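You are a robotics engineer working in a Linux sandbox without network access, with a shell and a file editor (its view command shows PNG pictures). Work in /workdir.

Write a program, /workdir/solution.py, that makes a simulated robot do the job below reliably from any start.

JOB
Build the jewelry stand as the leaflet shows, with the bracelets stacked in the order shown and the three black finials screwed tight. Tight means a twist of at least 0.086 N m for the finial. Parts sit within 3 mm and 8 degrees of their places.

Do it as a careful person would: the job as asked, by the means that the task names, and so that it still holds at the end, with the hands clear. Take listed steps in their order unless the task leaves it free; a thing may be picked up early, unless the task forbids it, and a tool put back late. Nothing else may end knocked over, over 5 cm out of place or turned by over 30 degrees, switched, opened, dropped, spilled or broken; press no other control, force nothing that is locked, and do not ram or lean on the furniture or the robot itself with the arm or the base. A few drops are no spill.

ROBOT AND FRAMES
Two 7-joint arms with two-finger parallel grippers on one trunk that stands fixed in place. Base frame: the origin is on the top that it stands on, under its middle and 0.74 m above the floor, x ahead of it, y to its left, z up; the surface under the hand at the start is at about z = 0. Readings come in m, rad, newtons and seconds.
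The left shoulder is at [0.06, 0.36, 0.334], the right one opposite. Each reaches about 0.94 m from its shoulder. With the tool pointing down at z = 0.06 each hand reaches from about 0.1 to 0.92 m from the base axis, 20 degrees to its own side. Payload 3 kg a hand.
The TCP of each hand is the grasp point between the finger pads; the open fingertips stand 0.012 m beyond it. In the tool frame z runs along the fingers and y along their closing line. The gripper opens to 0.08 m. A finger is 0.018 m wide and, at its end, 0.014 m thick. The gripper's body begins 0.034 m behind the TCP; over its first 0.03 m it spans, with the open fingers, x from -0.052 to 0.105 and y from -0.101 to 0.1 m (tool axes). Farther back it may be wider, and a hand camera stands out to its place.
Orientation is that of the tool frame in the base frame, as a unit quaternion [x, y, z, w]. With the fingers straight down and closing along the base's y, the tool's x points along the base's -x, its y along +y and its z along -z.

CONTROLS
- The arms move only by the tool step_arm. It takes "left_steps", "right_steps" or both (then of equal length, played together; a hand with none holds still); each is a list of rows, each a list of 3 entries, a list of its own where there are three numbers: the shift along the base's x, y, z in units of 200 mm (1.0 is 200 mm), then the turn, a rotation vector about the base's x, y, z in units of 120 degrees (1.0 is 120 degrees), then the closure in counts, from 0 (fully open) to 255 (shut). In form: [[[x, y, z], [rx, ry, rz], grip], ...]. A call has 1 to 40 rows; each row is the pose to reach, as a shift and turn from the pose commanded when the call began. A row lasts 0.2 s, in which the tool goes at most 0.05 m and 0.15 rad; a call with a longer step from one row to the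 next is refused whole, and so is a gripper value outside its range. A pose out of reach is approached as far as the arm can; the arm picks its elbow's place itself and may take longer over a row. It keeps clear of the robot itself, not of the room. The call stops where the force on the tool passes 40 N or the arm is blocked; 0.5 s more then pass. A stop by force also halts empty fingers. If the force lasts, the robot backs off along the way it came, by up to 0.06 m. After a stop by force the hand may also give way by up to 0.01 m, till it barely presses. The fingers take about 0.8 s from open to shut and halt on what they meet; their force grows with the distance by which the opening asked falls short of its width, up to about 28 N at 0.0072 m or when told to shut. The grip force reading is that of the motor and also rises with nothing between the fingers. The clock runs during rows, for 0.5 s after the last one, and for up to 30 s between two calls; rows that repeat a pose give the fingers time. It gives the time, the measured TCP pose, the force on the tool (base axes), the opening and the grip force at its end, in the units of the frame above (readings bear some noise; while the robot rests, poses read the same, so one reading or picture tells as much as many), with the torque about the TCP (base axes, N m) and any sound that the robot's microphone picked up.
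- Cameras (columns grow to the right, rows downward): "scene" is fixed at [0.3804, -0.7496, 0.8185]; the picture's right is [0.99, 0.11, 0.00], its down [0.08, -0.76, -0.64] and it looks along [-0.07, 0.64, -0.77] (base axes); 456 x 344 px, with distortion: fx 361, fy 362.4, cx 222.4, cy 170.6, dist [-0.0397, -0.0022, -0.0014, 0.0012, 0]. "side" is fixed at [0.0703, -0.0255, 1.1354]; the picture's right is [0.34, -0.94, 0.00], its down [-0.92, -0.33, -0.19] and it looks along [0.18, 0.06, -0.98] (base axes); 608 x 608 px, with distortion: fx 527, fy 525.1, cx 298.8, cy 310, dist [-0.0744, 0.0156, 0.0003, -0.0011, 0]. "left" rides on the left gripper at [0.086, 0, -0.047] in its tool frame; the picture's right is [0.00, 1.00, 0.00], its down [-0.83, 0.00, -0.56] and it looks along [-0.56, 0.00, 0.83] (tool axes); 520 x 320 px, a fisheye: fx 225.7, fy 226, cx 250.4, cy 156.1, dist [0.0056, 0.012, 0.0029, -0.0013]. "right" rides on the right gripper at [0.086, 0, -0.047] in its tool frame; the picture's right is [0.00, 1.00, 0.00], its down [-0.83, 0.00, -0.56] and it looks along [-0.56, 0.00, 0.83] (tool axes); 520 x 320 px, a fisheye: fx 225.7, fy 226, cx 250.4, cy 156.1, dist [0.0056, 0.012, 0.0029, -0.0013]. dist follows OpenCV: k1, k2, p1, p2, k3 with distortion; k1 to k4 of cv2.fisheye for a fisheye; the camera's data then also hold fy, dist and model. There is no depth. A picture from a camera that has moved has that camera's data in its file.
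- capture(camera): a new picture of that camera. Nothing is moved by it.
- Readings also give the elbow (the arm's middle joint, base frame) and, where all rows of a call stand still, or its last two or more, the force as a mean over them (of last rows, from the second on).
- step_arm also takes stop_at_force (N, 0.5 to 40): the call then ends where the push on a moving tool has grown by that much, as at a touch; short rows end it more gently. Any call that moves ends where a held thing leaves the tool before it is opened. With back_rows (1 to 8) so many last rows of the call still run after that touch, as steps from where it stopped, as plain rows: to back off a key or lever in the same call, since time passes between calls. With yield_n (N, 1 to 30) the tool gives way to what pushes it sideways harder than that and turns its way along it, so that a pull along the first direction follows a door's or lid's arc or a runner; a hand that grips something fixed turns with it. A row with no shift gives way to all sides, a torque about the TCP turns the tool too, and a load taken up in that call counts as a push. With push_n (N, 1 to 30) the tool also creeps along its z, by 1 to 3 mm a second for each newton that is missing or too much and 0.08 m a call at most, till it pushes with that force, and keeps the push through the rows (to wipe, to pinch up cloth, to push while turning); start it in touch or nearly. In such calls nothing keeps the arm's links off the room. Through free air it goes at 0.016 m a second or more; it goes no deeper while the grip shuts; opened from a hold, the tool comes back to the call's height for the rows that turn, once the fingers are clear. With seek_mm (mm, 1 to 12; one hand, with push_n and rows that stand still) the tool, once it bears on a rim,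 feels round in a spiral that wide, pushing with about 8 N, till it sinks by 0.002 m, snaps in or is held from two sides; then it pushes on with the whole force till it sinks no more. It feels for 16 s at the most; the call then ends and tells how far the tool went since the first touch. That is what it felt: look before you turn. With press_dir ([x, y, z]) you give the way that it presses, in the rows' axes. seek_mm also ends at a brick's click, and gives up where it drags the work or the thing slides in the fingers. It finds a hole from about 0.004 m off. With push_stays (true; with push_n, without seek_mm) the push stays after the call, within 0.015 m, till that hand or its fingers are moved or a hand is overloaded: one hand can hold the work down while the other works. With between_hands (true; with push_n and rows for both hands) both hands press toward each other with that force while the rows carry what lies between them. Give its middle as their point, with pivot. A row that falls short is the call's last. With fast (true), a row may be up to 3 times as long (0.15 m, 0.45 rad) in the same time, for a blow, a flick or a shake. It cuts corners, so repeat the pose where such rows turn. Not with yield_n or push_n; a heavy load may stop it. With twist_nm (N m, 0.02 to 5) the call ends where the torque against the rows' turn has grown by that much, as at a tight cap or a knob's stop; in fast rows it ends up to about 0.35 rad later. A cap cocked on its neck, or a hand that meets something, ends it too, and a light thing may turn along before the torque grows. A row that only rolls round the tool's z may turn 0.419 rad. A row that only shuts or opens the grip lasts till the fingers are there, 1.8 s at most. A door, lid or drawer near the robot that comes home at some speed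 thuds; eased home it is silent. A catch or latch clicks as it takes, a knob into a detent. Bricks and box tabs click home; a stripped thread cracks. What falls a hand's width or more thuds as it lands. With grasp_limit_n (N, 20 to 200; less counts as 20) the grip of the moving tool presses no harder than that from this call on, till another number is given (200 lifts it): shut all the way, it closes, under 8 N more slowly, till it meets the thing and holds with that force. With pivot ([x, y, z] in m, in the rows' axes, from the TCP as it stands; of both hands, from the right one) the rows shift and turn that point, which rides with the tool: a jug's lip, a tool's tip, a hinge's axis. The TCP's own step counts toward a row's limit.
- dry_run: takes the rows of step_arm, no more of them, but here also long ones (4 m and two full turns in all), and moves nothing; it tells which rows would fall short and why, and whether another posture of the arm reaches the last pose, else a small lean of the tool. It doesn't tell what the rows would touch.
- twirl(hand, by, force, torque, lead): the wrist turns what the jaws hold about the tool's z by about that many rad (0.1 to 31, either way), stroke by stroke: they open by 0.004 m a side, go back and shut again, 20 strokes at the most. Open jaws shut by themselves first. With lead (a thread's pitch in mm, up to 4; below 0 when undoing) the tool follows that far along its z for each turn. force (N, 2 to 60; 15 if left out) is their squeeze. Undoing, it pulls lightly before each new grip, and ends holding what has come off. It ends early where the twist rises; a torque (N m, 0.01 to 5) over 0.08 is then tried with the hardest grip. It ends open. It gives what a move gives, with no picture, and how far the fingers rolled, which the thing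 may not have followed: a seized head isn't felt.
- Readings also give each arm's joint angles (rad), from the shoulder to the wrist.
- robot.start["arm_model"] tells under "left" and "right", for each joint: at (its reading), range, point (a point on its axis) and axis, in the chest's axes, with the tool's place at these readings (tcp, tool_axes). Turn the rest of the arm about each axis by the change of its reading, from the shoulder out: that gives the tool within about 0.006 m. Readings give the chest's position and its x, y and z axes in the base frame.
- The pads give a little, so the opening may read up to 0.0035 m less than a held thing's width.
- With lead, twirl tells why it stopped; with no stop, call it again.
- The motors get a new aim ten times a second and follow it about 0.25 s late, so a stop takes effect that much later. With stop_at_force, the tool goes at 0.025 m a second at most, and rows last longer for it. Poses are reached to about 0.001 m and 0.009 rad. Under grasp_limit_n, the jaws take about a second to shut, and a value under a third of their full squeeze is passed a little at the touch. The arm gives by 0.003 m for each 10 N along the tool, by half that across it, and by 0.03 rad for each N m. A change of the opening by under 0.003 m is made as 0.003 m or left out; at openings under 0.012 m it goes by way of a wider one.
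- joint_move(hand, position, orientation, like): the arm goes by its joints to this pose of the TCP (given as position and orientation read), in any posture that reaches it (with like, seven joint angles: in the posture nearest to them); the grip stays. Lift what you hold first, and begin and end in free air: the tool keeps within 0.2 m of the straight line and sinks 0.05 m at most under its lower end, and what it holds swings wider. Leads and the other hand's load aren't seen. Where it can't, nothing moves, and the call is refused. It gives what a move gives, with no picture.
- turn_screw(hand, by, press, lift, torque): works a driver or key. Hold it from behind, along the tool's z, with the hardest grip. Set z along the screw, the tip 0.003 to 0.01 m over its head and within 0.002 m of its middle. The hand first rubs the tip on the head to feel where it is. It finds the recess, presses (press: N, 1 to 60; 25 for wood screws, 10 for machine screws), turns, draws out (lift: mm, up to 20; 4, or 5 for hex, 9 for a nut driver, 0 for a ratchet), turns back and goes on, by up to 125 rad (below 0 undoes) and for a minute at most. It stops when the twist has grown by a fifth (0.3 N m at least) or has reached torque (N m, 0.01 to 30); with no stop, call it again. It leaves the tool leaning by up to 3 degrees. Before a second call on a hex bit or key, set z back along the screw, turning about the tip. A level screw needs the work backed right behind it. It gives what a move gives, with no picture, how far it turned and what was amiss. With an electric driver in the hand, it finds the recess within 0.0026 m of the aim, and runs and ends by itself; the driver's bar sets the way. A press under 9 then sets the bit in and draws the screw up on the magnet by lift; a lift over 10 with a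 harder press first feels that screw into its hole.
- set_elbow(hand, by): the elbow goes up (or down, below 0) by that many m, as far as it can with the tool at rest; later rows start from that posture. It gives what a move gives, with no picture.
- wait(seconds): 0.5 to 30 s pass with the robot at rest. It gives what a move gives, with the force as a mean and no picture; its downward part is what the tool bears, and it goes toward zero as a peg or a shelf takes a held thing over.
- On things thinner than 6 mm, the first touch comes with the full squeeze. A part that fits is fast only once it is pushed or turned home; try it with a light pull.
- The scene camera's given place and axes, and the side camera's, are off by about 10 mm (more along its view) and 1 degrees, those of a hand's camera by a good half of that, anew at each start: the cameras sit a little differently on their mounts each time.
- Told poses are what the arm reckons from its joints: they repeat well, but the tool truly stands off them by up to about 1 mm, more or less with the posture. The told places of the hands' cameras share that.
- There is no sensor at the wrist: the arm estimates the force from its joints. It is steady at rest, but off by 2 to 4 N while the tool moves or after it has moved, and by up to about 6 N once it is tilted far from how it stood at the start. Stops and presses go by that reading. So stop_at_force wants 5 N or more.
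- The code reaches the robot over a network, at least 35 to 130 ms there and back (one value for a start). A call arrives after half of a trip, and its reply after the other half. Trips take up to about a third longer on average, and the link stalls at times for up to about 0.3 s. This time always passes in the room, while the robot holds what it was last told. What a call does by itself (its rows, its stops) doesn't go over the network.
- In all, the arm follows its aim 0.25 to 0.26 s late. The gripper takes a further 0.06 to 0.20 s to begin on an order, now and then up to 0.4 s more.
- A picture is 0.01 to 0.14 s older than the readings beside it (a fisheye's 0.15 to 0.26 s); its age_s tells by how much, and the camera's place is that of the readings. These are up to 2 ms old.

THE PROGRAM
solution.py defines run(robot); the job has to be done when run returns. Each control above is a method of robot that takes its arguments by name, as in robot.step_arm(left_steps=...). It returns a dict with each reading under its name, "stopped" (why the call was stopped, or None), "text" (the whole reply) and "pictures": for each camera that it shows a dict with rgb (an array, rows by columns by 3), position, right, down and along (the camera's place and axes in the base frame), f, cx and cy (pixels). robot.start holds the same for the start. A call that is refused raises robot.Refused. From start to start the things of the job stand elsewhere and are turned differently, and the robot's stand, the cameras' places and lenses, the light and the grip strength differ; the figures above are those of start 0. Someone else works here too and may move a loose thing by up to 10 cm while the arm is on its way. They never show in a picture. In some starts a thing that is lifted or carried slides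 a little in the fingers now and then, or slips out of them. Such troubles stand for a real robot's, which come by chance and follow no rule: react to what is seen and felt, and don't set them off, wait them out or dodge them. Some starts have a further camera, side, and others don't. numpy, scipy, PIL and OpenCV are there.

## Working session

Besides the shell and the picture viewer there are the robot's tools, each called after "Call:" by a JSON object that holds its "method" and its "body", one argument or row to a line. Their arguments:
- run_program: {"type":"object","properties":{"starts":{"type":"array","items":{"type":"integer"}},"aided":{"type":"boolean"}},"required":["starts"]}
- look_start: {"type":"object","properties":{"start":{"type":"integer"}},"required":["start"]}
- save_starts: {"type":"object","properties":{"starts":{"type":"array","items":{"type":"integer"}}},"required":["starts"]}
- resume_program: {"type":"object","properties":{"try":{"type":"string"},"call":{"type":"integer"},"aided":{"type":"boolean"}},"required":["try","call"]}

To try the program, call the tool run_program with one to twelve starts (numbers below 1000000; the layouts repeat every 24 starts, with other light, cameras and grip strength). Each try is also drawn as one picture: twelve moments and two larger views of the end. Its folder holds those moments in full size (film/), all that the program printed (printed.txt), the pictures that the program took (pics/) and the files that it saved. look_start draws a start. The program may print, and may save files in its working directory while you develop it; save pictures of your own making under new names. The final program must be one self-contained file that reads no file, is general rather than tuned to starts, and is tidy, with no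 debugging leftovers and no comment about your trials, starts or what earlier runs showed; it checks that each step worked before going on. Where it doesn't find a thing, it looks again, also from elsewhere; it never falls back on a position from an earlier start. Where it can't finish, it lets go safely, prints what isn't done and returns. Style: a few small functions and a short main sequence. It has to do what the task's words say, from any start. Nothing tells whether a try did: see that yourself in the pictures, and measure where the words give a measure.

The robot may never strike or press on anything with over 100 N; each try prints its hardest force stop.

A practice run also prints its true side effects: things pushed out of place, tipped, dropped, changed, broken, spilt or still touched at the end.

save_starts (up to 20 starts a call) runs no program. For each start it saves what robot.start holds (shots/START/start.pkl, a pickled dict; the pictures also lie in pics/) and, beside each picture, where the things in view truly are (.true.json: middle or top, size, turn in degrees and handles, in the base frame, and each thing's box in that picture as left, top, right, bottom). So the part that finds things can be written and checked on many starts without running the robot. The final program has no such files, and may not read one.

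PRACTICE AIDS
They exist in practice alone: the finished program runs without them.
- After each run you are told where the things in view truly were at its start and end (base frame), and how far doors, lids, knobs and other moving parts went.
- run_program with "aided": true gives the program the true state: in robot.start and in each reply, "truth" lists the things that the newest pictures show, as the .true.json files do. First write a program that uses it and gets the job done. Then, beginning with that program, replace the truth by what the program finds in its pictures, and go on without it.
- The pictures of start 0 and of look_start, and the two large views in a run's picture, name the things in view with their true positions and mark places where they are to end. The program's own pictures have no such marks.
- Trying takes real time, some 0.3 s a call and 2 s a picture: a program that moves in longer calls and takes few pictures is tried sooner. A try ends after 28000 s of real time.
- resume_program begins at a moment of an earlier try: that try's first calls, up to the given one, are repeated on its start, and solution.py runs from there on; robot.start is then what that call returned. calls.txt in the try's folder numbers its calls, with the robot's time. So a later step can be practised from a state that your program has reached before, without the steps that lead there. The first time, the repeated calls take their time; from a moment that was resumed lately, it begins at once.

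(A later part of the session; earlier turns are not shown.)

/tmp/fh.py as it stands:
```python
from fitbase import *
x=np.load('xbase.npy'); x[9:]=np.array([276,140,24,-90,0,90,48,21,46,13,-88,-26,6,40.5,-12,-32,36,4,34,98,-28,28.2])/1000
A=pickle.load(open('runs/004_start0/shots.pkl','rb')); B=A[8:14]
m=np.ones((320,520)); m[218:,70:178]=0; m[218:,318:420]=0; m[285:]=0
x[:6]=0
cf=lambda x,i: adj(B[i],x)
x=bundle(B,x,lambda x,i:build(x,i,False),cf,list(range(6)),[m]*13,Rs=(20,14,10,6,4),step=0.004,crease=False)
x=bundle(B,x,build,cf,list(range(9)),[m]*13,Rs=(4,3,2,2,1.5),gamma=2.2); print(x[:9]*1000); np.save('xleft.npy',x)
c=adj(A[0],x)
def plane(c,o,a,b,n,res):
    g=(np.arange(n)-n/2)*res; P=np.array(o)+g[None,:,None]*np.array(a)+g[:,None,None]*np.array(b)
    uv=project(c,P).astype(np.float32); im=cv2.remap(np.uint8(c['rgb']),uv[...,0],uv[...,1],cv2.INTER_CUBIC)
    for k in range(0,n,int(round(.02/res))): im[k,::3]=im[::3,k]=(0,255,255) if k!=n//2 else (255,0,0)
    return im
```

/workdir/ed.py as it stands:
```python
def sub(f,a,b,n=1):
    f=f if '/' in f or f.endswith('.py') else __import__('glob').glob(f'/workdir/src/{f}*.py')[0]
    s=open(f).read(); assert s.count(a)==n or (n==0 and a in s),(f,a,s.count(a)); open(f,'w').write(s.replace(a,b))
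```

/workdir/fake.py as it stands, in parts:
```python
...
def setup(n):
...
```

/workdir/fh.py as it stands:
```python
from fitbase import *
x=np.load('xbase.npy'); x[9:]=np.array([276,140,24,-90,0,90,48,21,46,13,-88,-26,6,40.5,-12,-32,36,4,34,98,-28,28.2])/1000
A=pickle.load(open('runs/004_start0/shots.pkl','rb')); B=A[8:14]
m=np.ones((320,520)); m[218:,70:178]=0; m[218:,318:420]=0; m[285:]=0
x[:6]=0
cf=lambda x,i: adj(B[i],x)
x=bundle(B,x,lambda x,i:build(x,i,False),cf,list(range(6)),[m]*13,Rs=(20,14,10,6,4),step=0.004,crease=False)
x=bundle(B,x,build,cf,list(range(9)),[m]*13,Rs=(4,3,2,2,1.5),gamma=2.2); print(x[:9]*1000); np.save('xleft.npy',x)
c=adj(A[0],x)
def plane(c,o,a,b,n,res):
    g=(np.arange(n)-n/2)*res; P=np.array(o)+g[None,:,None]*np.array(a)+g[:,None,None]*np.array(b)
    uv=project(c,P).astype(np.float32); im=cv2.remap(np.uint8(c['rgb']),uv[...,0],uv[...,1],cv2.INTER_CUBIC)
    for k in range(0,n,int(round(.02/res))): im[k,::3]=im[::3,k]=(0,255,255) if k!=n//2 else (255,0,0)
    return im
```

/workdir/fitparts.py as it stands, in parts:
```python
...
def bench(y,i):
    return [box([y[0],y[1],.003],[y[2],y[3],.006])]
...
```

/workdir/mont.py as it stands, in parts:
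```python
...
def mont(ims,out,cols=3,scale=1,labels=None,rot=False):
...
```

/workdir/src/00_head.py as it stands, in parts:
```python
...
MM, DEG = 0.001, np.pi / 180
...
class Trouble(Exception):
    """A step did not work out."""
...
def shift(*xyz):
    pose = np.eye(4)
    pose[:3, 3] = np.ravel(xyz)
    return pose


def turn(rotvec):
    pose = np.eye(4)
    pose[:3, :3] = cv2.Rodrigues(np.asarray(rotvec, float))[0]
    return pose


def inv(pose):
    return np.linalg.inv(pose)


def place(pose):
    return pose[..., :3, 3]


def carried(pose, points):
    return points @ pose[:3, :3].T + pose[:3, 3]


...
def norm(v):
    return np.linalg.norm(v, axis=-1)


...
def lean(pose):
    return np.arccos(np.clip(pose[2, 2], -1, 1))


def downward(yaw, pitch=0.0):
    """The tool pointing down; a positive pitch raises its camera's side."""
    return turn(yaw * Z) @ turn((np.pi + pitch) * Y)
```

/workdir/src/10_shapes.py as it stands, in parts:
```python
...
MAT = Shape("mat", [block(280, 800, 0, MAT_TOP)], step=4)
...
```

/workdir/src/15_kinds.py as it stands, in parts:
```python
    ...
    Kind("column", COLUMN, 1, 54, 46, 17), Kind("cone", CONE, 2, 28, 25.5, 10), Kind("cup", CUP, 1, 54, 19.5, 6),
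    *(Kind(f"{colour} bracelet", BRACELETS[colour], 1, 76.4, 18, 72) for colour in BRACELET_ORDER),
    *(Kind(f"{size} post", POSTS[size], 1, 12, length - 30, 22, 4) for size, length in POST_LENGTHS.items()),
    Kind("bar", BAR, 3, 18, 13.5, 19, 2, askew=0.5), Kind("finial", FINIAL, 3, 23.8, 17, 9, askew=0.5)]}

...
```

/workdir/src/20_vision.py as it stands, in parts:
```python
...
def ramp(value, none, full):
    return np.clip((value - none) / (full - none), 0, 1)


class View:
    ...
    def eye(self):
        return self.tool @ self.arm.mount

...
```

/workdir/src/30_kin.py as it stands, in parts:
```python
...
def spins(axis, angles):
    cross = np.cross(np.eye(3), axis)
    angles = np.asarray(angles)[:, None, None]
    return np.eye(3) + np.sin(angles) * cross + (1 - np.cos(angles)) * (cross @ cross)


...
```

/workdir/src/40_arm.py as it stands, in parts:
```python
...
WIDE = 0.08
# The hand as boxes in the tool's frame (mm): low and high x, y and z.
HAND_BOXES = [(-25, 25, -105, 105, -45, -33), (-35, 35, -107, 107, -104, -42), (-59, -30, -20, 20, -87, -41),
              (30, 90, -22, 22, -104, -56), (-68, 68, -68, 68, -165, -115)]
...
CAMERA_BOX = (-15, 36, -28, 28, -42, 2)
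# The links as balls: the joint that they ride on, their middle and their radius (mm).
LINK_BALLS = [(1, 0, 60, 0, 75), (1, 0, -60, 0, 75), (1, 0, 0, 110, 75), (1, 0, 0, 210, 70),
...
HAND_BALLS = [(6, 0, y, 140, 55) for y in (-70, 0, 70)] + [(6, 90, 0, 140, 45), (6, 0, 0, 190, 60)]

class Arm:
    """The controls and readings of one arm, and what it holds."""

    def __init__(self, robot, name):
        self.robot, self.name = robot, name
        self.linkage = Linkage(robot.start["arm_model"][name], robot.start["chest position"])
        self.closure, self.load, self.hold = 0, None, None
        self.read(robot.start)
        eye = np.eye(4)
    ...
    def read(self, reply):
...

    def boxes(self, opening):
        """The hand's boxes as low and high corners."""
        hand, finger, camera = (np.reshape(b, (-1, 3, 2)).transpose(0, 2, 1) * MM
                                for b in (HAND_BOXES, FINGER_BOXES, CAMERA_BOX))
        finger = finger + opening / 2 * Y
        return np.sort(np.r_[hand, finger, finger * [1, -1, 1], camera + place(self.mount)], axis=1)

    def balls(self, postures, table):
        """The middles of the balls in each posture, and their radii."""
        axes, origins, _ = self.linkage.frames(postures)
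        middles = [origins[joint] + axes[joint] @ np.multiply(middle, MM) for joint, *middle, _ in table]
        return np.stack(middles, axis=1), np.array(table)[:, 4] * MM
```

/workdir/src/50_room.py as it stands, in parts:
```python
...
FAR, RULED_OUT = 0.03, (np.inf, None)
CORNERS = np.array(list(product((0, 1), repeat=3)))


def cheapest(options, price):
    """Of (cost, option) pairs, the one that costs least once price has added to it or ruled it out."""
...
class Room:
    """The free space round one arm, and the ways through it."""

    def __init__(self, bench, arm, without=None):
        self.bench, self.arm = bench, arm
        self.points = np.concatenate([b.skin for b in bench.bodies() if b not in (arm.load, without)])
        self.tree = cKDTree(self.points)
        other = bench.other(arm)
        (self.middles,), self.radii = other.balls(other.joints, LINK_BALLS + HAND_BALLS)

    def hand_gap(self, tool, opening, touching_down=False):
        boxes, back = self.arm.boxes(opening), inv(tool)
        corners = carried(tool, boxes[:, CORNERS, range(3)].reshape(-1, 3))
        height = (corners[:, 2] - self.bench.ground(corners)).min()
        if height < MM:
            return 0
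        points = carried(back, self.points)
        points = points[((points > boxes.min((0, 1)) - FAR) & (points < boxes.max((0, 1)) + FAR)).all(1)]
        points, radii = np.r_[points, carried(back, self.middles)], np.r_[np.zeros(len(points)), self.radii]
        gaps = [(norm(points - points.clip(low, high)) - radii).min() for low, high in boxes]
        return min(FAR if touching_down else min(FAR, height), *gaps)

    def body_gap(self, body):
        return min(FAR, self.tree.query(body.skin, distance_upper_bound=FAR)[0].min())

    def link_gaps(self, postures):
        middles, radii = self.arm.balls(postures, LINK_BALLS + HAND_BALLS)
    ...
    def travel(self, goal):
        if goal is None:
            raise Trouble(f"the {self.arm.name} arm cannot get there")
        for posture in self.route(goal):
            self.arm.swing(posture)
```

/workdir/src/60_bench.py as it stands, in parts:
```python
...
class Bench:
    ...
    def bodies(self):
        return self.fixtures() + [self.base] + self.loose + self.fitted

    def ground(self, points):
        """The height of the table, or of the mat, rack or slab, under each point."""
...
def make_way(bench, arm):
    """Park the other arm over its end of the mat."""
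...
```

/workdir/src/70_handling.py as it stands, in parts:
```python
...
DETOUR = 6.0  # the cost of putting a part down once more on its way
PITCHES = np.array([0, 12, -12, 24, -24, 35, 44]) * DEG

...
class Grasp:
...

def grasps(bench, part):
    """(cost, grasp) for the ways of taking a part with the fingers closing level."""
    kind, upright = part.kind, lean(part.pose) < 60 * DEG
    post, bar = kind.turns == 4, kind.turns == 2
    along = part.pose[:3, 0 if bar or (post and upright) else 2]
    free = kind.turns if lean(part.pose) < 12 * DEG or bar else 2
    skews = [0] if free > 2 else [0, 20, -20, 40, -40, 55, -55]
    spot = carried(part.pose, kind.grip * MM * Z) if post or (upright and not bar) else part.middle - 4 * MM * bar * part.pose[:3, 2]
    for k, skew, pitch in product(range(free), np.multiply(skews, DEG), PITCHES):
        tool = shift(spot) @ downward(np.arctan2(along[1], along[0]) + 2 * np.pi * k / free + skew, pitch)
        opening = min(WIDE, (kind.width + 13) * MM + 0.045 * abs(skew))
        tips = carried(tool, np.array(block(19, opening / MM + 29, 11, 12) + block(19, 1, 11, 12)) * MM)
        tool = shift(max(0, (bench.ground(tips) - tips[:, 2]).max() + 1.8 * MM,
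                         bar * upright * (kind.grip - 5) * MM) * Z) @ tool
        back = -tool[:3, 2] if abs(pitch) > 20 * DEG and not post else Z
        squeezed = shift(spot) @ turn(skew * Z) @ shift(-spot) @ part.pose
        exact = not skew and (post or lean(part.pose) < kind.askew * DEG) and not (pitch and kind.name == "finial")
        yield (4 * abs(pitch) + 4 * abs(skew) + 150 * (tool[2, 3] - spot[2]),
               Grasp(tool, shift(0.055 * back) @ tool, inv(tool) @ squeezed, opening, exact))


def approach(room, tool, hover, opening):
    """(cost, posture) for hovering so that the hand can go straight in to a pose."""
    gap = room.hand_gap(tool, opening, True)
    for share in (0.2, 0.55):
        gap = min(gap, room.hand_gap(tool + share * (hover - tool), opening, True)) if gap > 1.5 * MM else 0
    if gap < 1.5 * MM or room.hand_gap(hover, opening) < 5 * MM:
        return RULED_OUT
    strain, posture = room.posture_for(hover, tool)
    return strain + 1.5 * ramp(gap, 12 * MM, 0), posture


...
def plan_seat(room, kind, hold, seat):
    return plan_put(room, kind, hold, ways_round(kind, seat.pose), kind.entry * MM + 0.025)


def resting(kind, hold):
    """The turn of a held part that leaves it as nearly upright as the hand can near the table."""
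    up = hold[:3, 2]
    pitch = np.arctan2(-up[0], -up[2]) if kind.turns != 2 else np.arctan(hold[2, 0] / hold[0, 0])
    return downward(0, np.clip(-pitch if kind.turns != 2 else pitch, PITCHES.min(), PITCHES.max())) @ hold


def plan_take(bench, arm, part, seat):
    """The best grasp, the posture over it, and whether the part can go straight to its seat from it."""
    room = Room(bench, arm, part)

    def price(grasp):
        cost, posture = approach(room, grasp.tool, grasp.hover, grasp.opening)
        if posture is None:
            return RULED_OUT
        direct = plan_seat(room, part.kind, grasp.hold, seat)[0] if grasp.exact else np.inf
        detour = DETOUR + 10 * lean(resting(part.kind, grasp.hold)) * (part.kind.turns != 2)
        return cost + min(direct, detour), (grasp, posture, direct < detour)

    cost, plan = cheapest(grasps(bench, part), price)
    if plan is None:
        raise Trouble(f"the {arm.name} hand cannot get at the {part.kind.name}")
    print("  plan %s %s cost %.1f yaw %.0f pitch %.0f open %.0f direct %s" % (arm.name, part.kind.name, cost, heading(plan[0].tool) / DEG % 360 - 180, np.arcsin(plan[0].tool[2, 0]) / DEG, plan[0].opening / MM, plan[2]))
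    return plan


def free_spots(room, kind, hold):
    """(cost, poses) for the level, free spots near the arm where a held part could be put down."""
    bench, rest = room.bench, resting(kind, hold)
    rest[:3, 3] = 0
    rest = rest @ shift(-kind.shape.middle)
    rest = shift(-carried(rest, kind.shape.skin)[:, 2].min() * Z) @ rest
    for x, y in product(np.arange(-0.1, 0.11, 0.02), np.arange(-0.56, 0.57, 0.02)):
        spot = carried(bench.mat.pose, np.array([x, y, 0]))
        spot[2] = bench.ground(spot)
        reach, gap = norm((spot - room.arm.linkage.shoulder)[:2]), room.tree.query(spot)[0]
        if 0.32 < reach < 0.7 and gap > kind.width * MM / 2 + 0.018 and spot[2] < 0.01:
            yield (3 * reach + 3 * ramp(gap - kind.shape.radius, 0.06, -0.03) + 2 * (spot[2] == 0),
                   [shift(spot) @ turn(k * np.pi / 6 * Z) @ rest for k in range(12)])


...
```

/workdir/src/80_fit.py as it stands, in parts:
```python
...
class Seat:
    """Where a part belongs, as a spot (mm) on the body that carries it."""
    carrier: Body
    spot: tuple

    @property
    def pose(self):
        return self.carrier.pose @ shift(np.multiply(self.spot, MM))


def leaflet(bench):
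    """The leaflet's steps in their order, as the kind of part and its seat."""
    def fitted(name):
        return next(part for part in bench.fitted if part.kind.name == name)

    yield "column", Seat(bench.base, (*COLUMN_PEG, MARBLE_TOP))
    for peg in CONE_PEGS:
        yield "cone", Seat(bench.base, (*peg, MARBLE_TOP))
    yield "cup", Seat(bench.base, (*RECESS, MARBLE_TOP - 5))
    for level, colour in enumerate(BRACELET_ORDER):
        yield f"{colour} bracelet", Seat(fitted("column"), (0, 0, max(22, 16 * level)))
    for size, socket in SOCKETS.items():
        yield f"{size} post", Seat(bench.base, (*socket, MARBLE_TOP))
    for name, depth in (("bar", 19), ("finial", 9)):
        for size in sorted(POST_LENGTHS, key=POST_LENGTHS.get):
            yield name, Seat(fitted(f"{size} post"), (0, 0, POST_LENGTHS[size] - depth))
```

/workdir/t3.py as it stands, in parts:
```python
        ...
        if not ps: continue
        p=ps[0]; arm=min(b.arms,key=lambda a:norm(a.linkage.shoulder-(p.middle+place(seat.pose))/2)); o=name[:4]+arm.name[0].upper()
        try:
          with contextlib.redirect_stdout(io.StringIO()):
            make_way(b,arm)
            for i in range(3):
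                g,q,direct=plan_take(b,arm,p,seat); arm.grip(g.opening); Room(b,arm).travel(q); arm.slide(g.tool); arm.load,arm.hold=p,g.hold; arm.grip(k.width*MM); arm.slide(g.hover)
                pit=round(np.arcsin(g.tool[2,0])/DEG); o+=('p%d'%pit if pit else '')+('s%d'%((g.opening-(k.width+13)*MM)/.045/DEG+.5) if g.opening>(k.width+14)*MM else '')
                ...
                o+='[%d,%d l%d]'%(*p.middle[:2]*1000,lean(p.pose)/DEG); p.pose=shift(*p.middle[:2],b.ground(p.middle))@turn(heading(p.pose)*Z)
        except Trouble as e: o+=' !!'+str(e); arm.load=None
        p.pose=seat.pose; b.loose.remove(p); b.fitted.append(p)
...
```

View /workdir/v/a.png

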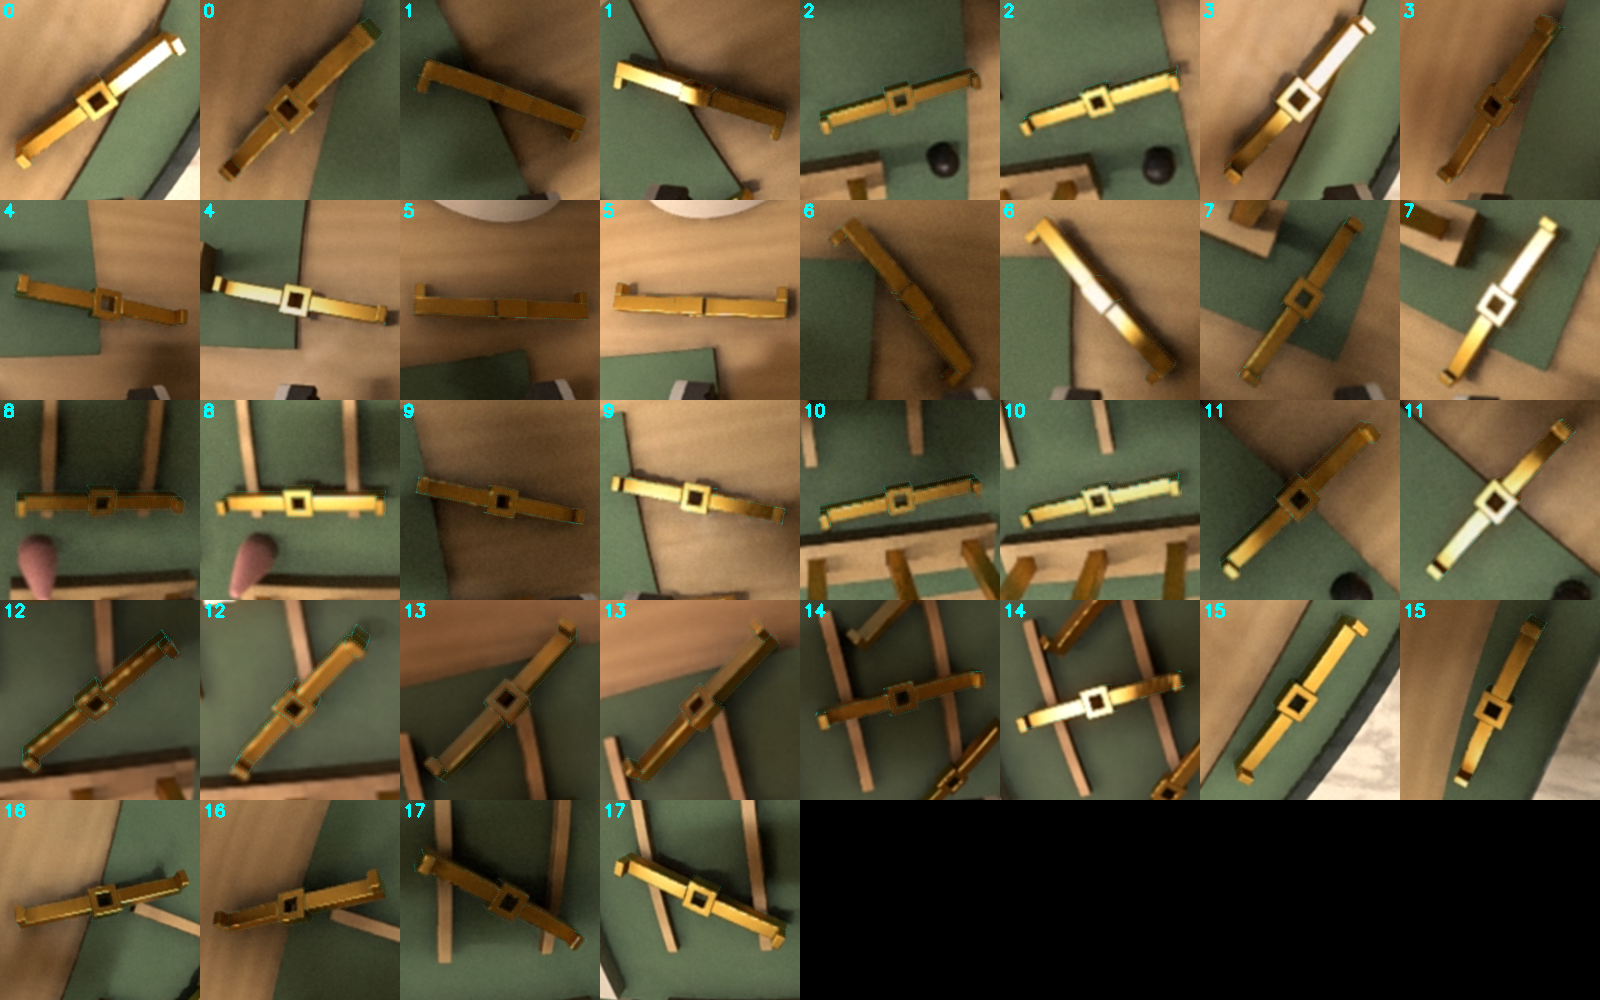

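```bash
cd /workdir && head -14 fithand.py > fh.py && python3 fh.py >/dev/null; rm fh.py; ls src
```

```text
00_head.py
10_shapes.py
15_kinds.py
20_vision.py
30_kin.py
40_arm.py
50_room.py
60_bench.py
70_handling.py
80_fit.py
```

View /workdir/v/a.png

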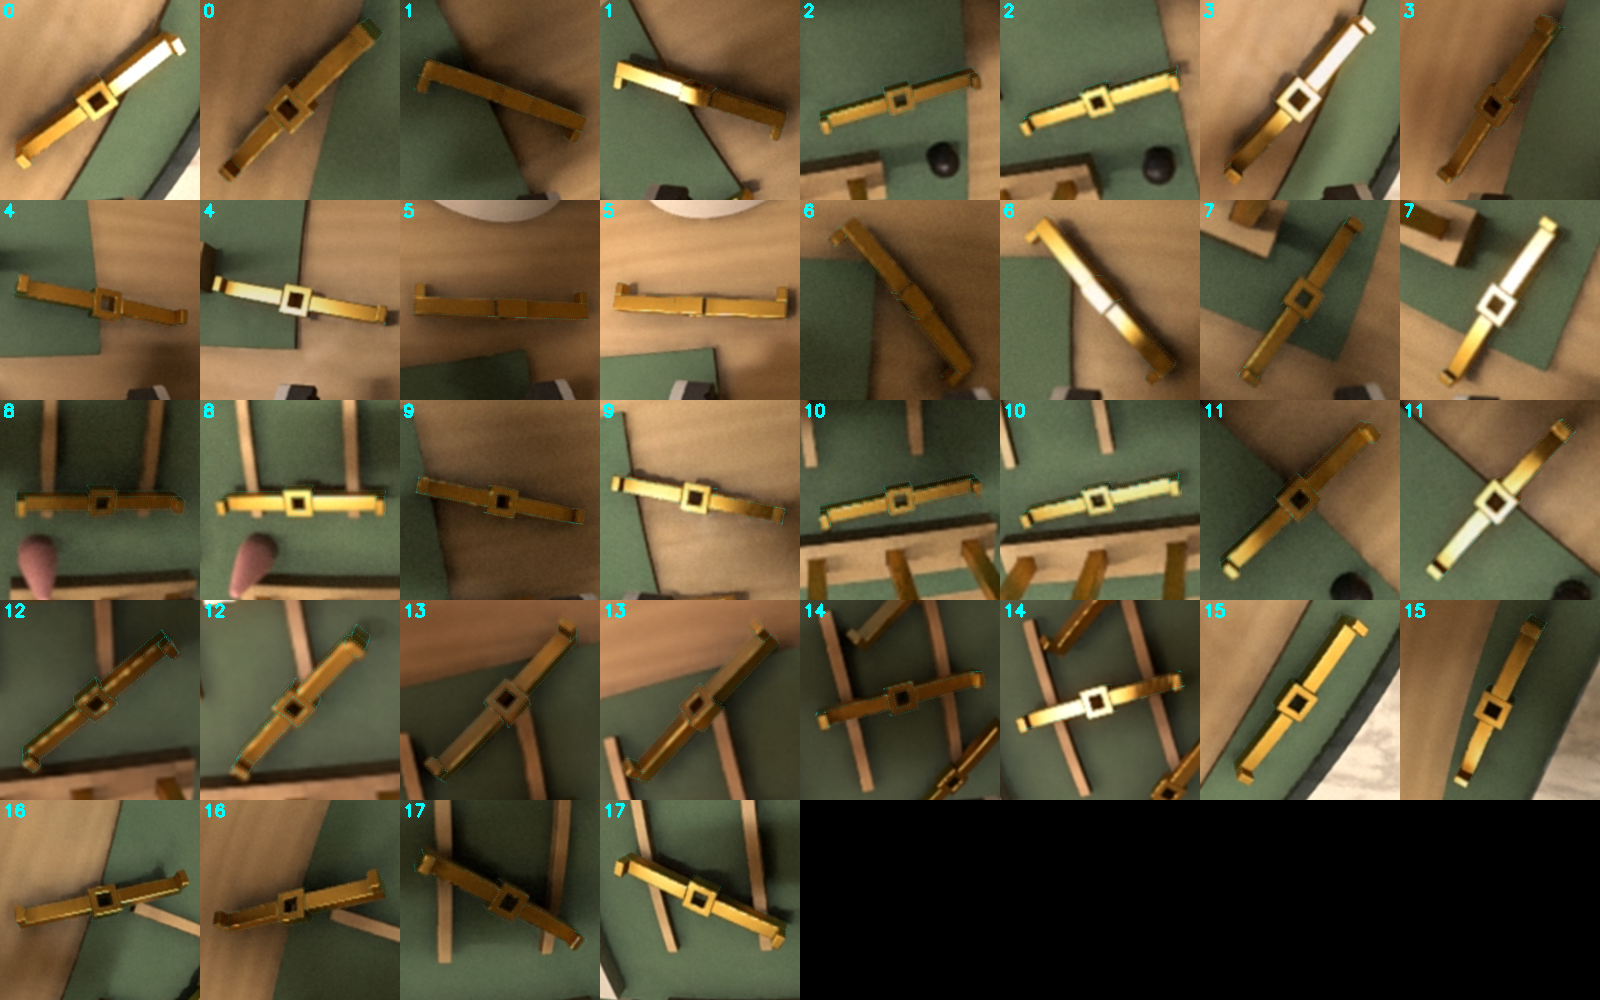

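```bash
cd /workdir && head -15 fithand.py | sed 's#v/a.png#v/hand.png#' > fh.py && python3 fh.py >/dev/null; rm fh.py; ls -la v/hand.png
```

```text
-rw-r--r-- 1 agent agent 1053360 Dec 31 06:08 v/hand.png
```

View /workdir/v/hand.png

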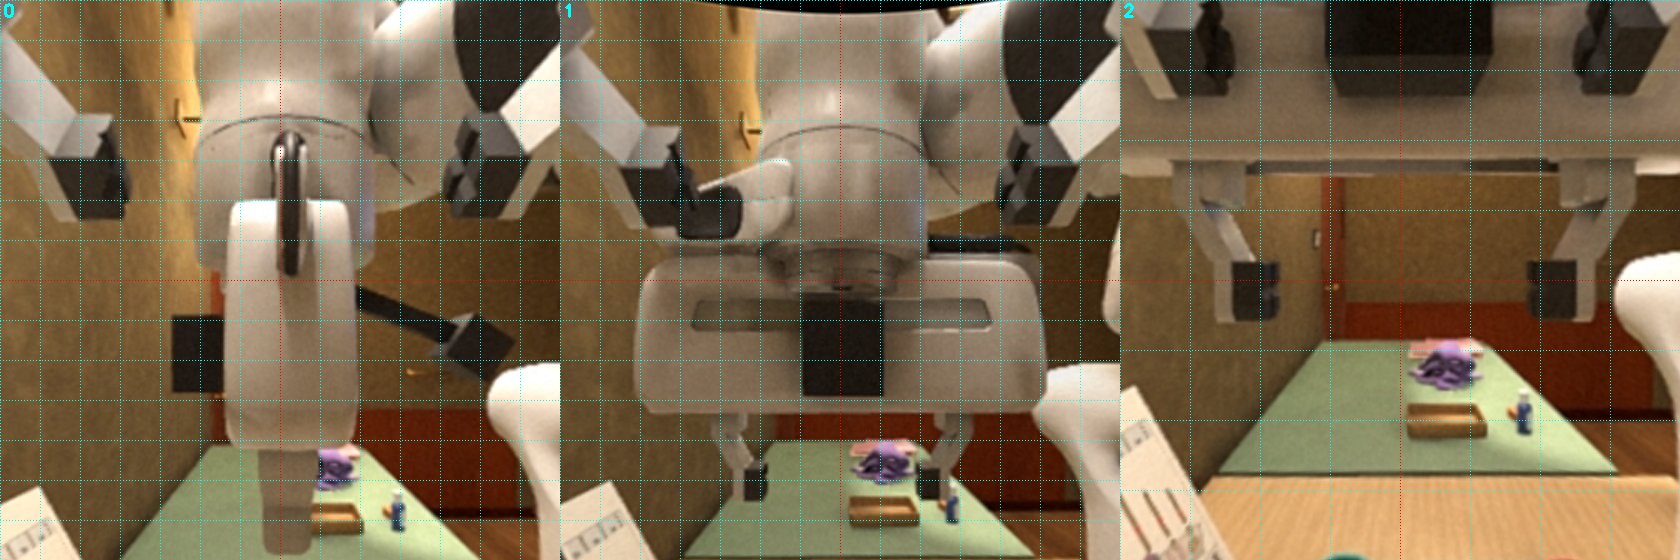

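```bash
cd /workdir && python3 - <<'E'
from ed import sub
s=open('src/40_arm.py').read(); i=s.index('HAND_BOXES ='); j=s.index('# The links')
s=s[:i]+'''HAND_BOXES = [(-24, 24, -103, 103, -45, -33.5), (-33, 33, -105, 105, -104, -42), (-54, -30, -19, 19, -84, -42.5),
              (30, 85, -12, 12, -99, -62), (76, 106, -20, 20, -75, -47), (85, 116, -20, 20, -87, -59),
              (-75, 48, -95, 95, -160, -104)]
FINGER_BOXES = [(-9, 9, 0, 14, -8, 12), (-10.5, 10.5, 0, 21, -20, -5), (-11, 11, 0, 27, -36, -18)]
'''+s[j:]
i=s.index('    def boxes('); j=s.index('    def balls(')
s=s[:i]+s[j:]
s=s.replace('''class Arm:''','''def hand_boxes(opening):
    """The hand's boxes as low and high corners."""
    hand, finger = (np.reshape(boxes, (-1, 3, 2)).transpose(0, 2, 1) * MM for boxes in (HAND_BOXES, FINGER_BOXES))
    finger = finger + opening / 2 * Y
    return np.sort(np.r_[hand, finger, finger * [1, -1, 1]], axis=1)


class Arm:''')
open('src/40_arm.py','w').write(s)
s=open('src/50_room.py').read(); i=s.index('    def hand_gap('); j=s.index('    def body_gap(')
s=s[:i]+'''    def hand_gap(self, tool, opening, touching_down=False):
        """The hand's distance from all things and, unless it is touching down, from the ground."""
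        boxes = hand_boxes(opening)
        corners = carried(tool, boxes[:, CORNERS, range(3)].reshape(-1, 3))
        height = (corners[:, 2] - self.bench.ground(corners)).min()
        if height < MM:
            return 0
        near = np.all([(row > low - FAR) & (row < high + FAR)
                       for row, low, high in zip(self.points, corners.min(0), corners.max(0))], axis=0)
        points = np.float32(tool[:3, :3].T @ (np.c_[self.points[:, near], self.middles.T] - tool[:3, 3:]))
        squares = np.min([((points - np.minimum(np.maximum(points, low), high)) ** 2).sum(0)
                          for low, high in np.float32(boxes[..., None])], axis=0)
        gap = (np.sqrt(squares) - np.r_[np.zeros(near.sum()), self.radii]).min()
        return min(gap, FAR, FAR if touching_down else height)

'''+s[j:]
s=s.replace('''        self.points = np.concatenate([b.skin for b in bench.bodies() if b not in (arm.load, without)])
        self.tree = cKDTree(self.points)
''','''        self.tree = cKDTree(np.concatenate([b.skin for b in bench.bodies() if b not in (arm.load, without)]))
        self.points = self.tree.data.T.copy()
''')
open('src/50_room.py','w').write(s)
sub('15','23.8, 17, 9','23.8, 19.5, 9')
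sub('15','76.4, 18, 72','76.4, 19, 72')
sub('70','[0, 12, -12, 24, -24, 35, 44]','[0, 12, -12, 22, -22, -29, 33, 44]')
s=open('src/70_handling.py').read(); i=s.index('def grasps('); j=s.index('def approach(')
s=s[:i]+'''def handles(part):
    """(cost, spot, yaw, skew) for the places to pinch a part; the pinch turns it by the skew."""
    kind, pose = part.kind, part.pose
    along = pose[:3, 0 if kind.turns == 2 or lean(pose) < 12 * DEG else 2]
    yaw = np.arctan2(along[1], along[0])
    if kind.turns == 2:
        for off, skew, k in product((0, 0.034, -0.034), np.array([0, 20, -20, 40, -40, 55, -55]) * DEG, range(2)):
            spot = carried(pose, np.array([off, 0, 0.005])) + (kind.grip * MM - 0.005) * Z * (lean(pose) < 1)
            yield 40 * abs(off) + 4 * abs(skew), spot, yaw + k * np.pi + skew, skew
    else:
        spot = carried(pose, kind.grip * MM * Z) if lean(pose) < 12 * DEG or kind.turns == 4 else part.middle
        for k in range(kind.turns):
            angle = 2 * np.pi * k / kind.turns
            across = abs(np.sin(lean(pose)) * np.sin(angle))
            if across < 0.45:
                yield 6 * across, spot, yaw + angle, 0


def grasps(bench, part):
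    """(cost, grasp) for the ways of taking a part with the fingers closing level."""
    kind = part.kind
    for (cost, spot, yaw, skew), pitch in product(handles(part), PITCHES):
        tool = shift(spot) @ downward(yaw, pitch)
        opening = min(WIDE, (kind.width + 12) * MM + 0.045 * abs(skew))
        tips = carried(tool, np.array([(x, y, 0.012) for x in (-0.01, 0, 0.01)
                                       for y in np.linspace(-1, 1, 15) * (opening / 2 + 0.015)]))
        raised = max(0, (bench.ground(tips) - tips[:, 2]).max() + 1.4 * MM)
        tool = shift(raised * Z) @ tool
        hold = inv(tool) @ shift(spot) @ turn(skew * Z) @ shift(-spot) @ part.pose
        between = carried(hold, kind.shape.skin)
        bite = 0.012 - between[abs(between[:, 0]) < 0.009, 2].min()
        back = -tool[:3, 2] if abs(pitch) > 20 * DEG and kind.turns != 4 else Z
        exact = (kind.turns == 4 or lean(part.pose) < kind.askew * DEG) and not (
            (kind.name == "bar" and cost) or (kind.name == "finial" and pitch))
        if bite > 4 * MM:
            yield (cost + 4 * abs(pitch) + 150 * raised + 3 * ramp(bite, 8 * MM, 4 * MM) + DETOUR * (not exact),
                   Grasp(tool, shift(0.055 * back) @ tool, hold, opening, exact))


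'''+s[j:]
i=s.index('    up = hold[:3, 2]'); j=s.index('def plan_take')
s=s[:i]+'''    poses = [downward(0, pitch) @ hold for pitch in np.arange(PITCHES.min(), PITCHES.max() + DEG / 2, DEG)]
    return min(poses, key=lambda pose: abs(pose[2, 0]) if kind.turns == 2 else lean(pose))


'''+s[j:]
s=s.replace('''        direct = plan_seat(room, part.kind, grasp.hold, seat)[0] if grasp.exact else np.inf
        detour = DETOUR + 10 * lean(resting(part.kind, grasp.hold)) * (part.kind.turns != 2)
        return cost + min(direct, detour), (grasp, posture, direct < detour)
''','''        pitch = round(grasp.tool[2, 0], 2)
        if grasp.exact and pitch not in fitting:
            fitting[pitch] = plan_seat(room, part.kind, grasp.hold, seat)[0]
        if grasp.exact and fitting[pitch] < DETOUR:
            return cost + fitting[pitch] - min(fitting.values()), (grasp, posture, True)
        topple = 10 * lean(resting(part.kind, grasp.hold)) * (part.kind.turns != 2)
        return cost + DETOUR * grasp.exact + topple, (grasp, posture, False)
''').replace("    room = Room(bench, arm, part)\n","    room, fitting = Room(bench, arm, part), {}\n")
open('src/70_handling.py','w').write(s)
sub('80','max(22, 16','max(22, 16')
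E
timeout 500 python3 -m cProfile -s cumtime t3.py 0 | head -32 | cut -c1-260
```

```text
0 sim 280 cpu 20 coneLp-22 yellRp44[395,-390 l0] tealRp44 barLp12 !!there is no free spot for the bar barLp12 finiLp44[395,330 l0] finiLp33[395,330 l17]
         17980656 function calls (17963333 primitive calls) in 20.680 seconds

   Ordered by: cumulative time

   ncalls  tottime  percall  cumtime  percall filename:lineno(function)
    529/1    0.023    0.000   20.688   20.688 {built-in method builtins.exec}
        1    0.003    0.003   20.688   20.688 t3.py:1(<module>)
       39    0.001    0.000   10.169    0.261 <string>:713(travel)
       39    0.025    0.001   10.052    0.258 <string>:691(route)
   192/36    0.010    0.000    8.350    0.232 <string>:592(cheapest)
     3694    0.030    0.000    7.374    0.002 <string>:640(gap)
    15863    0.547    0.000    6.772    0.000 <string>:455(frames)
   114786    1.208    0.000    6.291    0.000 <string>:440(spins)
      414    0.033    0.000    6.249    0.015 <string>:663(passable)
     2131    0.015    0.000    5.772    0.003 <string>:981(approach)
       18    0.001    0.000    4.984    0.277 <string>:1019(plan_take)
   121070    1.351    0.000    4.829    0.000 numeric.py:1556(cross)
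      170    0.005    0.000    4.334    0.025 <string>:992(plan_put)
     8100    1.729    0.000    4.219    0.001 <string>:614(hand_gap)
     4648    1.200    0.000    4.090    0.001 <string>:632(link_gaps)
     1053    0.003    0.000    3.882    0.004 <string>:1023(price)
     1316    0.145    0.000    3.869    0.003 <string>:491(followed)
      749    0.031    0.000    3.454    0.005 <string>:649(posture_for)
       44    0.008    0.000    3.442    0.078 <string>:680(stops)
     1078    0.008    0.000    3.200    0.003 <string>:994(price)
   363778    0.859    0.000    3.159    0.000 numeric.py:1482(moveaxis)
     4706    0.363    0.000    2.550    0.001 <string>:579(balls)
        4    0.000    0.000    2.484    0.621 <string>:1057(plan_rest)
       33    0.000    0.000    2.244    0.068 <string>:1009(plan_seat)
      137    0.001    0.000    2.099    0.015 <string>:1063(<lambda>)
    15615    0.824    0.000    2.013    0.000 <string>:742(ground)
```

```bash
cd /workdir && python3 - <<'E'
from ed import sub
sub('30','''    cross = np.cross(np.eye(3), axis)
''','''    x, y, z = axis
    cross = np.array([[0, -z, y], [z, 0, -x], [-y, x, 0]])
''')
sub('70',' - min(fitting.values())','')
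sub('70','''    rest = shift(-carried(rest, kind.shape.skin)[:, 2].min() * Z) @ rest
''','''    hand = carried(rest @ inv(hold), hand_corners(WIDE))
    rest = shift(-min(carried(rest, kind.shape.skin)[:, 2].min(), hand[:, 2].min() - 1.2 * MM) * Z) @ rest
''')
sub('50','''        boxes = hand_boxes(opening)
        corners = carried(tool, boxes[:, CORNERS, range(3)].reshape(-1, 3))
''','''        boxes, corners = hand_boxes(opening), carried(tool, hand_corners(opening))
''')
sub('50','CORNERS = np.array(list(product((0, 1), repeat=3)))\n','')
sub('40','class Arm:','''def hand_corners(opening):
    return hand_boxes(opening)[:, list(product((0, 1), repeat=3)), range(3)].reshape(-1, 3)


class Arm:''')
E
(timeout 550 python3 t3.py $(seq 0 11) > /tmp/a & timeout 550 python3 t3.py $(seq 12 23) > /tmp/b; wait; cat /tmp/a /tmp/b)
```

```text
0 sim 293 cpu 14 coneLp-22 yellRp44[395,-390 l0] tealRp44 mediLp22 barLp12[295,-289 l90]p12 barLp12 finiLp44[395,330 l0] finiLp33[395,330 l17]
1 sim 266 cpu 16 coneLp-12 red Rp-12[435,-390 l0] yellRp-29[375,-309 l0] tealRp33 mediLp22 barLp12 barLp44s39[455,429 l89]p12 barLs19[295,-289 l0] finiLp22 !!the left arm has no clear way finiL !!the left arm has no clear way
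2 sim 267 cpu 15 coneLp-29 coneL !!the left hand cannot get at the cone yellRp22[375,-289 l0] tealRp22 mediLp22 barLp12 barLp33[395,330 l90]p12 finiLp-22[395,330 l7]
3 sim 231 cpu 13 coneLp12 red Rp-12[416,-210 l0] yellRp12[355,-190 l0] tealRp33 barLp22 barLp12 barL !!the left hand cannot get at the bar
4 sim 223 cpu 13 coneL !!the left hand cannot get at the cone coneLp22 yellRp22[355,-230 l0] tealRp44 mediLp22 shorLp22 barLp12 barLs19[255,-209 l0]p12 barLp33 finiL !!the left arm has no clear way
5 sim 269 cpu 17 coneRp-12 coneRp-12 red Rp-12[435,-390 l0] yellRp33[375,-290 l0] tealRp33 mediLp22 barLp-29[255,-309 l22]p12 barLp12 barLp44 finiLp-12[255,-269 l0] finiL !!the left arm has no clear way
6 sim 323 cpu 26 cupL[385,-99 l0][385,-99 l0][385,-99 l0] red Rp-12[365,-119 l0] yellRp44[385,-240 l0] tealRp22 mediLp12 shorLp22 barLp22 barLp22 barLp-12s19[205,-179 l0] finiLp-29[406,-239 l0][405,200 l0][405,200 l0]
7 sim 270 cpu 16 coneL !!the left arm has no clear way cupRp12[375,-240 l0] yellRp44[375,-300 l0] tealRp-29 mediLp22 shorLp22 barLp12 barRs19[435,-360 l0] barLp12[295,-259 l89]
8 sim 279 cpu 29 coluLp33 coneL !!the left hand cannot get at the cone coneLp22 cupL[365,-19 l0][365,-19 l0][365,-19 l0] red L[345,-39 l0][345,-39 l0][345,-39 l0] yellL[225,-39 l0][225,-39 l0][225,-39 l0] tealLp33 tallLp12 mediLp-12 barLp12 barLp44
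9 sim 297 cpu 15 coneLp12 coneLp-29 yellRp22[375,-289 l0] tealRp44 mediLp22 barLp22 barLp12 barLp12s39[295,-289 l0] finiLp44[395,330 l0] finiLp-22[255,-269 l0]
10 sim 232 cpu 12 yellRp33[380,-463 l0] tealRp33 barLp22 barLp44s19[260,-223 l0] barL !!the left hand cannot get at the bar finiLp44[260,-183 l0]
11 sim 238 cpu 13 yellRp33[395,-340 l0] tealRp22 mediLp22 barRp22 barLp12 barLp22
12 sim 280 cpu 14 red Rp22[395,-370 l0] yellRp22[375,-310 l0] tealRp44 mediLp22 barRs39[435,-409 l16] barLp12 finiR[375,-429 l14]
13 sim 263 cpu 15 yellRp-29[375,-290 l0] tealRp-22 mediLp22 shorLp22 barLp33[275,-209 l36]p12 barLp44 finiLp12[375,430 l0]
14 sim 253 cpu 14 yellRp12[355,-190 l0] tealRp33 mediLp22 shorLp22 barLp44[255,-207 l14]p12 barLp44 finiLp33[375,429 l0]
15 sim 307 cpu 19 red Rp12[395,-370 l0] yellRp-29[375,-290 l0] tealRp44 mediLp22 barLp33[275,-289 l25]p12 barRp-12s54[436,-409 l0] finiLp-29[275,-269 l0] finiLp-12[455,330 l34]
16 sim 254 cpu 14 yellRp-22[439,-280 l0] tealRp44 mediLp22 shorLp22 barR !!the right hand cannot get at the bar barLp12 barLp44[278,-219 l90] finiLp22[378,420 l6]
17 sim 264 cpu 14 yellRp22[395,-190 l0] tealRp-22 mediLp22 shorLp22 barLp44s39[255,-209 l0]p12 barLp44 barLp12 finiLp44[375,430 l0]
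18 sim 200 cpu 13 coluLp12 coneL !!the left hand cannot get at the cone tealLp12 shorLp12 barL !!the left hand cannot get at the bar barLp12 barL !!the left hand cannot get at the bar finiLp44[335,529 l0]
19 sim 274 cpu 15 yellRp44[375,-300 l0] tealRp44 mediLp22 shorLp22 barLp44s19[275,-259 l0]p12 barLp33 finiLp44[395,380 l0] finiLp22[395,380 l0]
20 sim 256 cpu 18 coluLp12 coneLp22 coneL !!the left arm has no clear way tealLp12 shorLp12 barLp22 barLp33 finiLp44[335,529 l0] finiLp-12[255,-69 l0]
21 sim 268 cpu 14 coluLp12 coneLp12 tealRp33 shorLp12 barLp33 barL[255,-129 l21] barLp12 finiLp12[355,529 l0]
22 sim 246 cpu 14 coneRp-12 yellRp-22[375,-289 l0] tealRp33 mediLp22 barLp12 barLp12 barLp44 finiLp-22[255,-269 l0]
23 sim 237 cpu 14 coluRp-12 yellRp22[385,-340 l0] tealRp44 mediLp22 shorLp22 barL !!the left hand cannot get at the bar barLp44 barLp22s39[285,-259 l0] finiRp-12[405,-319 l0] finiL !!the left arm has no clear way
```

```bash
cd /workdir && python3 - <<'E'
from ed import sub
sub('40','(-75, 48, -95, 95, -160, -104)]','(-45, 45, -45, 45, -160, -96), (-72, -20, -72, 72, -155, -118), (-8, 8, -97, 97, -125, -104)]')
sub('80','''    spot: tuple

    @property
    def pose(self):
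        return self.carrier.pose @ shift(np.multiply(self.spot, MM))
''','''    spot: tuple
    short: float = 0  # how far over its place the part is let go

    @property
    def home(self):
        return self.carrier.pose @ shift(np.multiply(self.spot, MM))

    @property
    def pose(self):
        return self.home @ shift(self.short * MM * Z)
''')
sub('80','(0, 0, max(22, 16 * level)))','(0, 0, 16 * level), max(0, 22 - 16 * level))')
sub('50','''    def __init__(self, bench, arm, without=None):''','''    def __init__(self, bench, arm, without=None, alone=False):''')
sub('50','''LINK_BALLS + HAND_BALLS)

    def hand_gap''','''LINK_BALLS + HAND_BALLS)
        if alone:
            self.middles, self.radii = self.middles[:2], self.radii[:2]

    def hand_gap''')
sub('70','''    """The best grasp, the posture over it, and whether the part can go straight to its seat from it."""
    room, fitting = Room(bench, arm, part), {}''','''    """(cost, (grasp, posture over it, whether the part can go straight to its seat)) for the best grasp."""
    fitting = {}''')
sub('70','def plan_take(bench, arm, part, seat):','def plan_take(room, part, seat):')
s=open('src/70_handling.py').read(); i=s.index('    cost, plan = cheapest(grasps'); j=s.index('def free_spots')
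s=s[:i]+'''    return cheapest(grasps(room.bench, part), price)


def choose(bench, kind, seat):
    """The arm and the loose part that suit a seat best."""
    def price(pair):
        arm, part = pair
        return plan_take(Room(bench, arm, part, alone=True), part, seat)[0], pair

    pairs = [(2 * norm(arm.linkage.shoulder - part.middle) + 2 * norm(arm.linkage.shoulder - place(seat.pose)), (arm, part))
             for arm, part in product(bench.arms, bench.loose) if part.kind is kind]
    pair = cheapest(pairs, price)[1]
    if pair is None:
        raise Trouble(f"no {kind.name} is " + ("within reach" if pairs else "in sight"))
    return pair


'''+s[j:]
open('src/70_handling.py','w').write(s)
sub('t3.py',"p=ps[0]; arm=min(b.arms,key=lambda a:norm(a.linkage.shoulder-(p.middle+place(seat.pose))/2)); o=name[:4]+arm.name[0].upper()","p=ps[0]; o=name[:4]")
sub('t3.py',"            make_way(b,arm)","            arm,p=choose(b,k,seat); o+=arm.name[0].upper(); make_way(b,arm)")
sub('t3.py',"g,q,direct=plan_take(b,arm,p,seat);","g,q,direct=plan_take(Room(b,arm,p),p,seat)[1] or Room(b,arm).travel(None);")
sub('t3.py',"o+=' !!'+str(e);","o+=' !!%s %s load %s gap %.1f'%(e,p.middle*1000,bool(arm.load),Room(b,arm).gap(arm.joints)*1000);")
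E
cat > all3.sh <<'E'
(timeout 550 python3 t3.py $(seq 0 11) > /tmp/a & timeout 550 python3 t3.py $(seq 12 23) > /tmp/b; wait; cat /tmp/a /tmp/b) 2>&1 | sed -E 's/ (medi|shor|bar|cone|colu|cup|tall)[LR]p-?[12]2( |$)/ /g;s/ (medi|shor|bar|cone)[LR]p-?[12]2( |$)/ /g'
E
bash all3.sh
```

```text
0 sim 245 cpu 24 yellLp-12[315,-289 l0] tealLp22 barR[415,-430 l89]p12 finiR[375,-429 l0] finiR !!the right arm has no clear way [213. 393.  12.] load False gap 22.9
1 sim 253 cpu 29 red Rp-12[435,-390 l0] tealLp22 barRs19[435,-409 l0] barRp-22s54[375,-310 l90] !!the right arm has no clear way [ 376. -310.   15.] load False gap 13.0 finiR !!the right arm has no clear way [332. 395.  12.] load False gap 22.9
2 sim 257 cpu 28 coneRp-29 cupR !!the right arm has no clear way [ 464. -125.   15.] load False gap 26.1 tealLp12 barLp33[395,330 l90] finiR[375,-429 l7]
3 sim 198 cpu 24 red L !!the left arm has no clear way [ 337. -376.   12.] load False gap 30.0 tealLp12 bar !!no bar is within reach [199. 263.   9.] load False gap 26.9
4 sim 245 cpu 24 coneLp-29 tealLp22 barLs19[255,-209 l0] finiR !!the right arm has no clear way [249. 305.  18.] load False gap 30.0
5 sim 246 cpu 25 tealLp22 barR[435,-410 l21]p12
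6 sim 302 cpu 35 yellLp-12[365,-139 l0] barLp-12s19[205,-179 l0] finiL[405,200 l0][405,200 l0][405,200 l0] finiLp-29[406,-239 l0]
7 sim 292 cpu 27 coneRp-29 yellLp-12[335,-239 l0] tealLp22 barLs19[275,-259 l0]p12 barLp12[295,-259 l89]
8 sim 258 cpu 34 tealLp33 barLp44
9 sim 281 cpu 23 coneLp-29 tealRp44 barLp12s39[295,-289 l0] finiRp-22[455,-430 l0]
10 sim 199 cpu 21 yellLp-22[260,-223 l0] tealRp33 barR !!the right arm has no clear way [234. 320.  12.] load False gap 29.3 bar !!no bar is within reach [347. 138.  15.] load False gap 26.1 finiR !!the right arm has no clear way [188.  99.  18.] load False gap 30.0
11 sim 238 cpu 23 tealRp22 
12 sim 273 cpu 23 red Rp22[395,-370 l0] tealRp44 barLs39[295,-289 l17] finiR[375,-429 l14]
13 sim 249 cpu 26 barR[395,-209 l36] finiLp12[375,430 l0]
14 sim 255 cpu 27 tealLp12 barRp-12s39[396,-210 l14]
15 sim 289 cpu 30 tealLp22 barR[415,-429 l26] barRp-12s54[436,-409 l0]p12 finiRp-22[455,-430 l0] finiRp-12[375,-429 l34]
16 sim 246 cpu 24 tealLp22 barRp-22[378,-320 l89] bar !!no bar is within reach [206.  39.   9.] load False gap 28.9 finiRp22[378,-320 l2]
17 sim 245 cpu 28 barLp33 finiRp-22[436,-210 l0]
18 sim 210 cpu 26 cone !!no cone is within reach [399. 342.  35.] load False gap 13.0 tealLp12 barR !!the right arm has no clear way [221. 318.  15.] load False gap 30.0 bar !!no bar is within reach [314. 406.  15.] load False gap 30.0 finiLp44[335,529 l0]
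19 sim 271 cpu 25 yellLp-12[275,-239 l0] tealRp44 barLp33 barR[435,-360 l0] finiRp-22[455,-319 l0]
20 sim 240 cpu 29 coneL !!the left arm has no clear way [402. 371.  35.] load False gap 30.0 tealLp12 barR !!the right arm has no clear way [306. 390.  23.] load False gap 30.0 finiLp-12[255,-69 l0] finiLp44[335,529 l0]
21 sim 275 cpu 27 tealLp12 barLp33 barL[255,-129 l21] finiLp12[355,529 l0]
22 sim 214 cpu 22 tealLp22 finiR !!the right arm has no clear way [288. 405.  12.] load False gap 30.0
23 sim 242 cpu 25 tealLp22 bar !!no bar is within reach [252. 262.  15.] load False gap 29.6 finiRp-12[405,-319 l0] finiRp-12[405,-319 l0]
```

```bash
cd /workdir && cat > t4.py <<'E'
from fake import *
L=[]
for n,c in((3,(199,263)),(10,(347,138)),(16,(206,39)),(18,(314,406)),(23,(252,262)),(18,(399,342))):
    r,b=setup(n); im=np.zeros((450,450,3),np.uint8); c=np.array(c)*MM
    P=np.concatenate([x.skin for x in b.bodies()]+[carried(b.mat.pose,MAT.edges[:,0])]); P=P[np.argsort(P[:,2])]
    for p in P:
        u=(225-(p[1]-c[1])*1500,225-(p[0]-c[0])*1500)
        cv2.circle(im,(int(u[0]),int(u[1])),1,tuple(map(int,cv2.applyColorMap(np.uint8([[min(255,30+p[2]*3500)]]),cv2.COLORMAP_JET)[0,0,::-1])),-1)
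    L.append(im)
mont(L,'v/a.png',3,1,[3,10,16,18,23,18])
E
python3 t4.py
```

```text
(no output)
```

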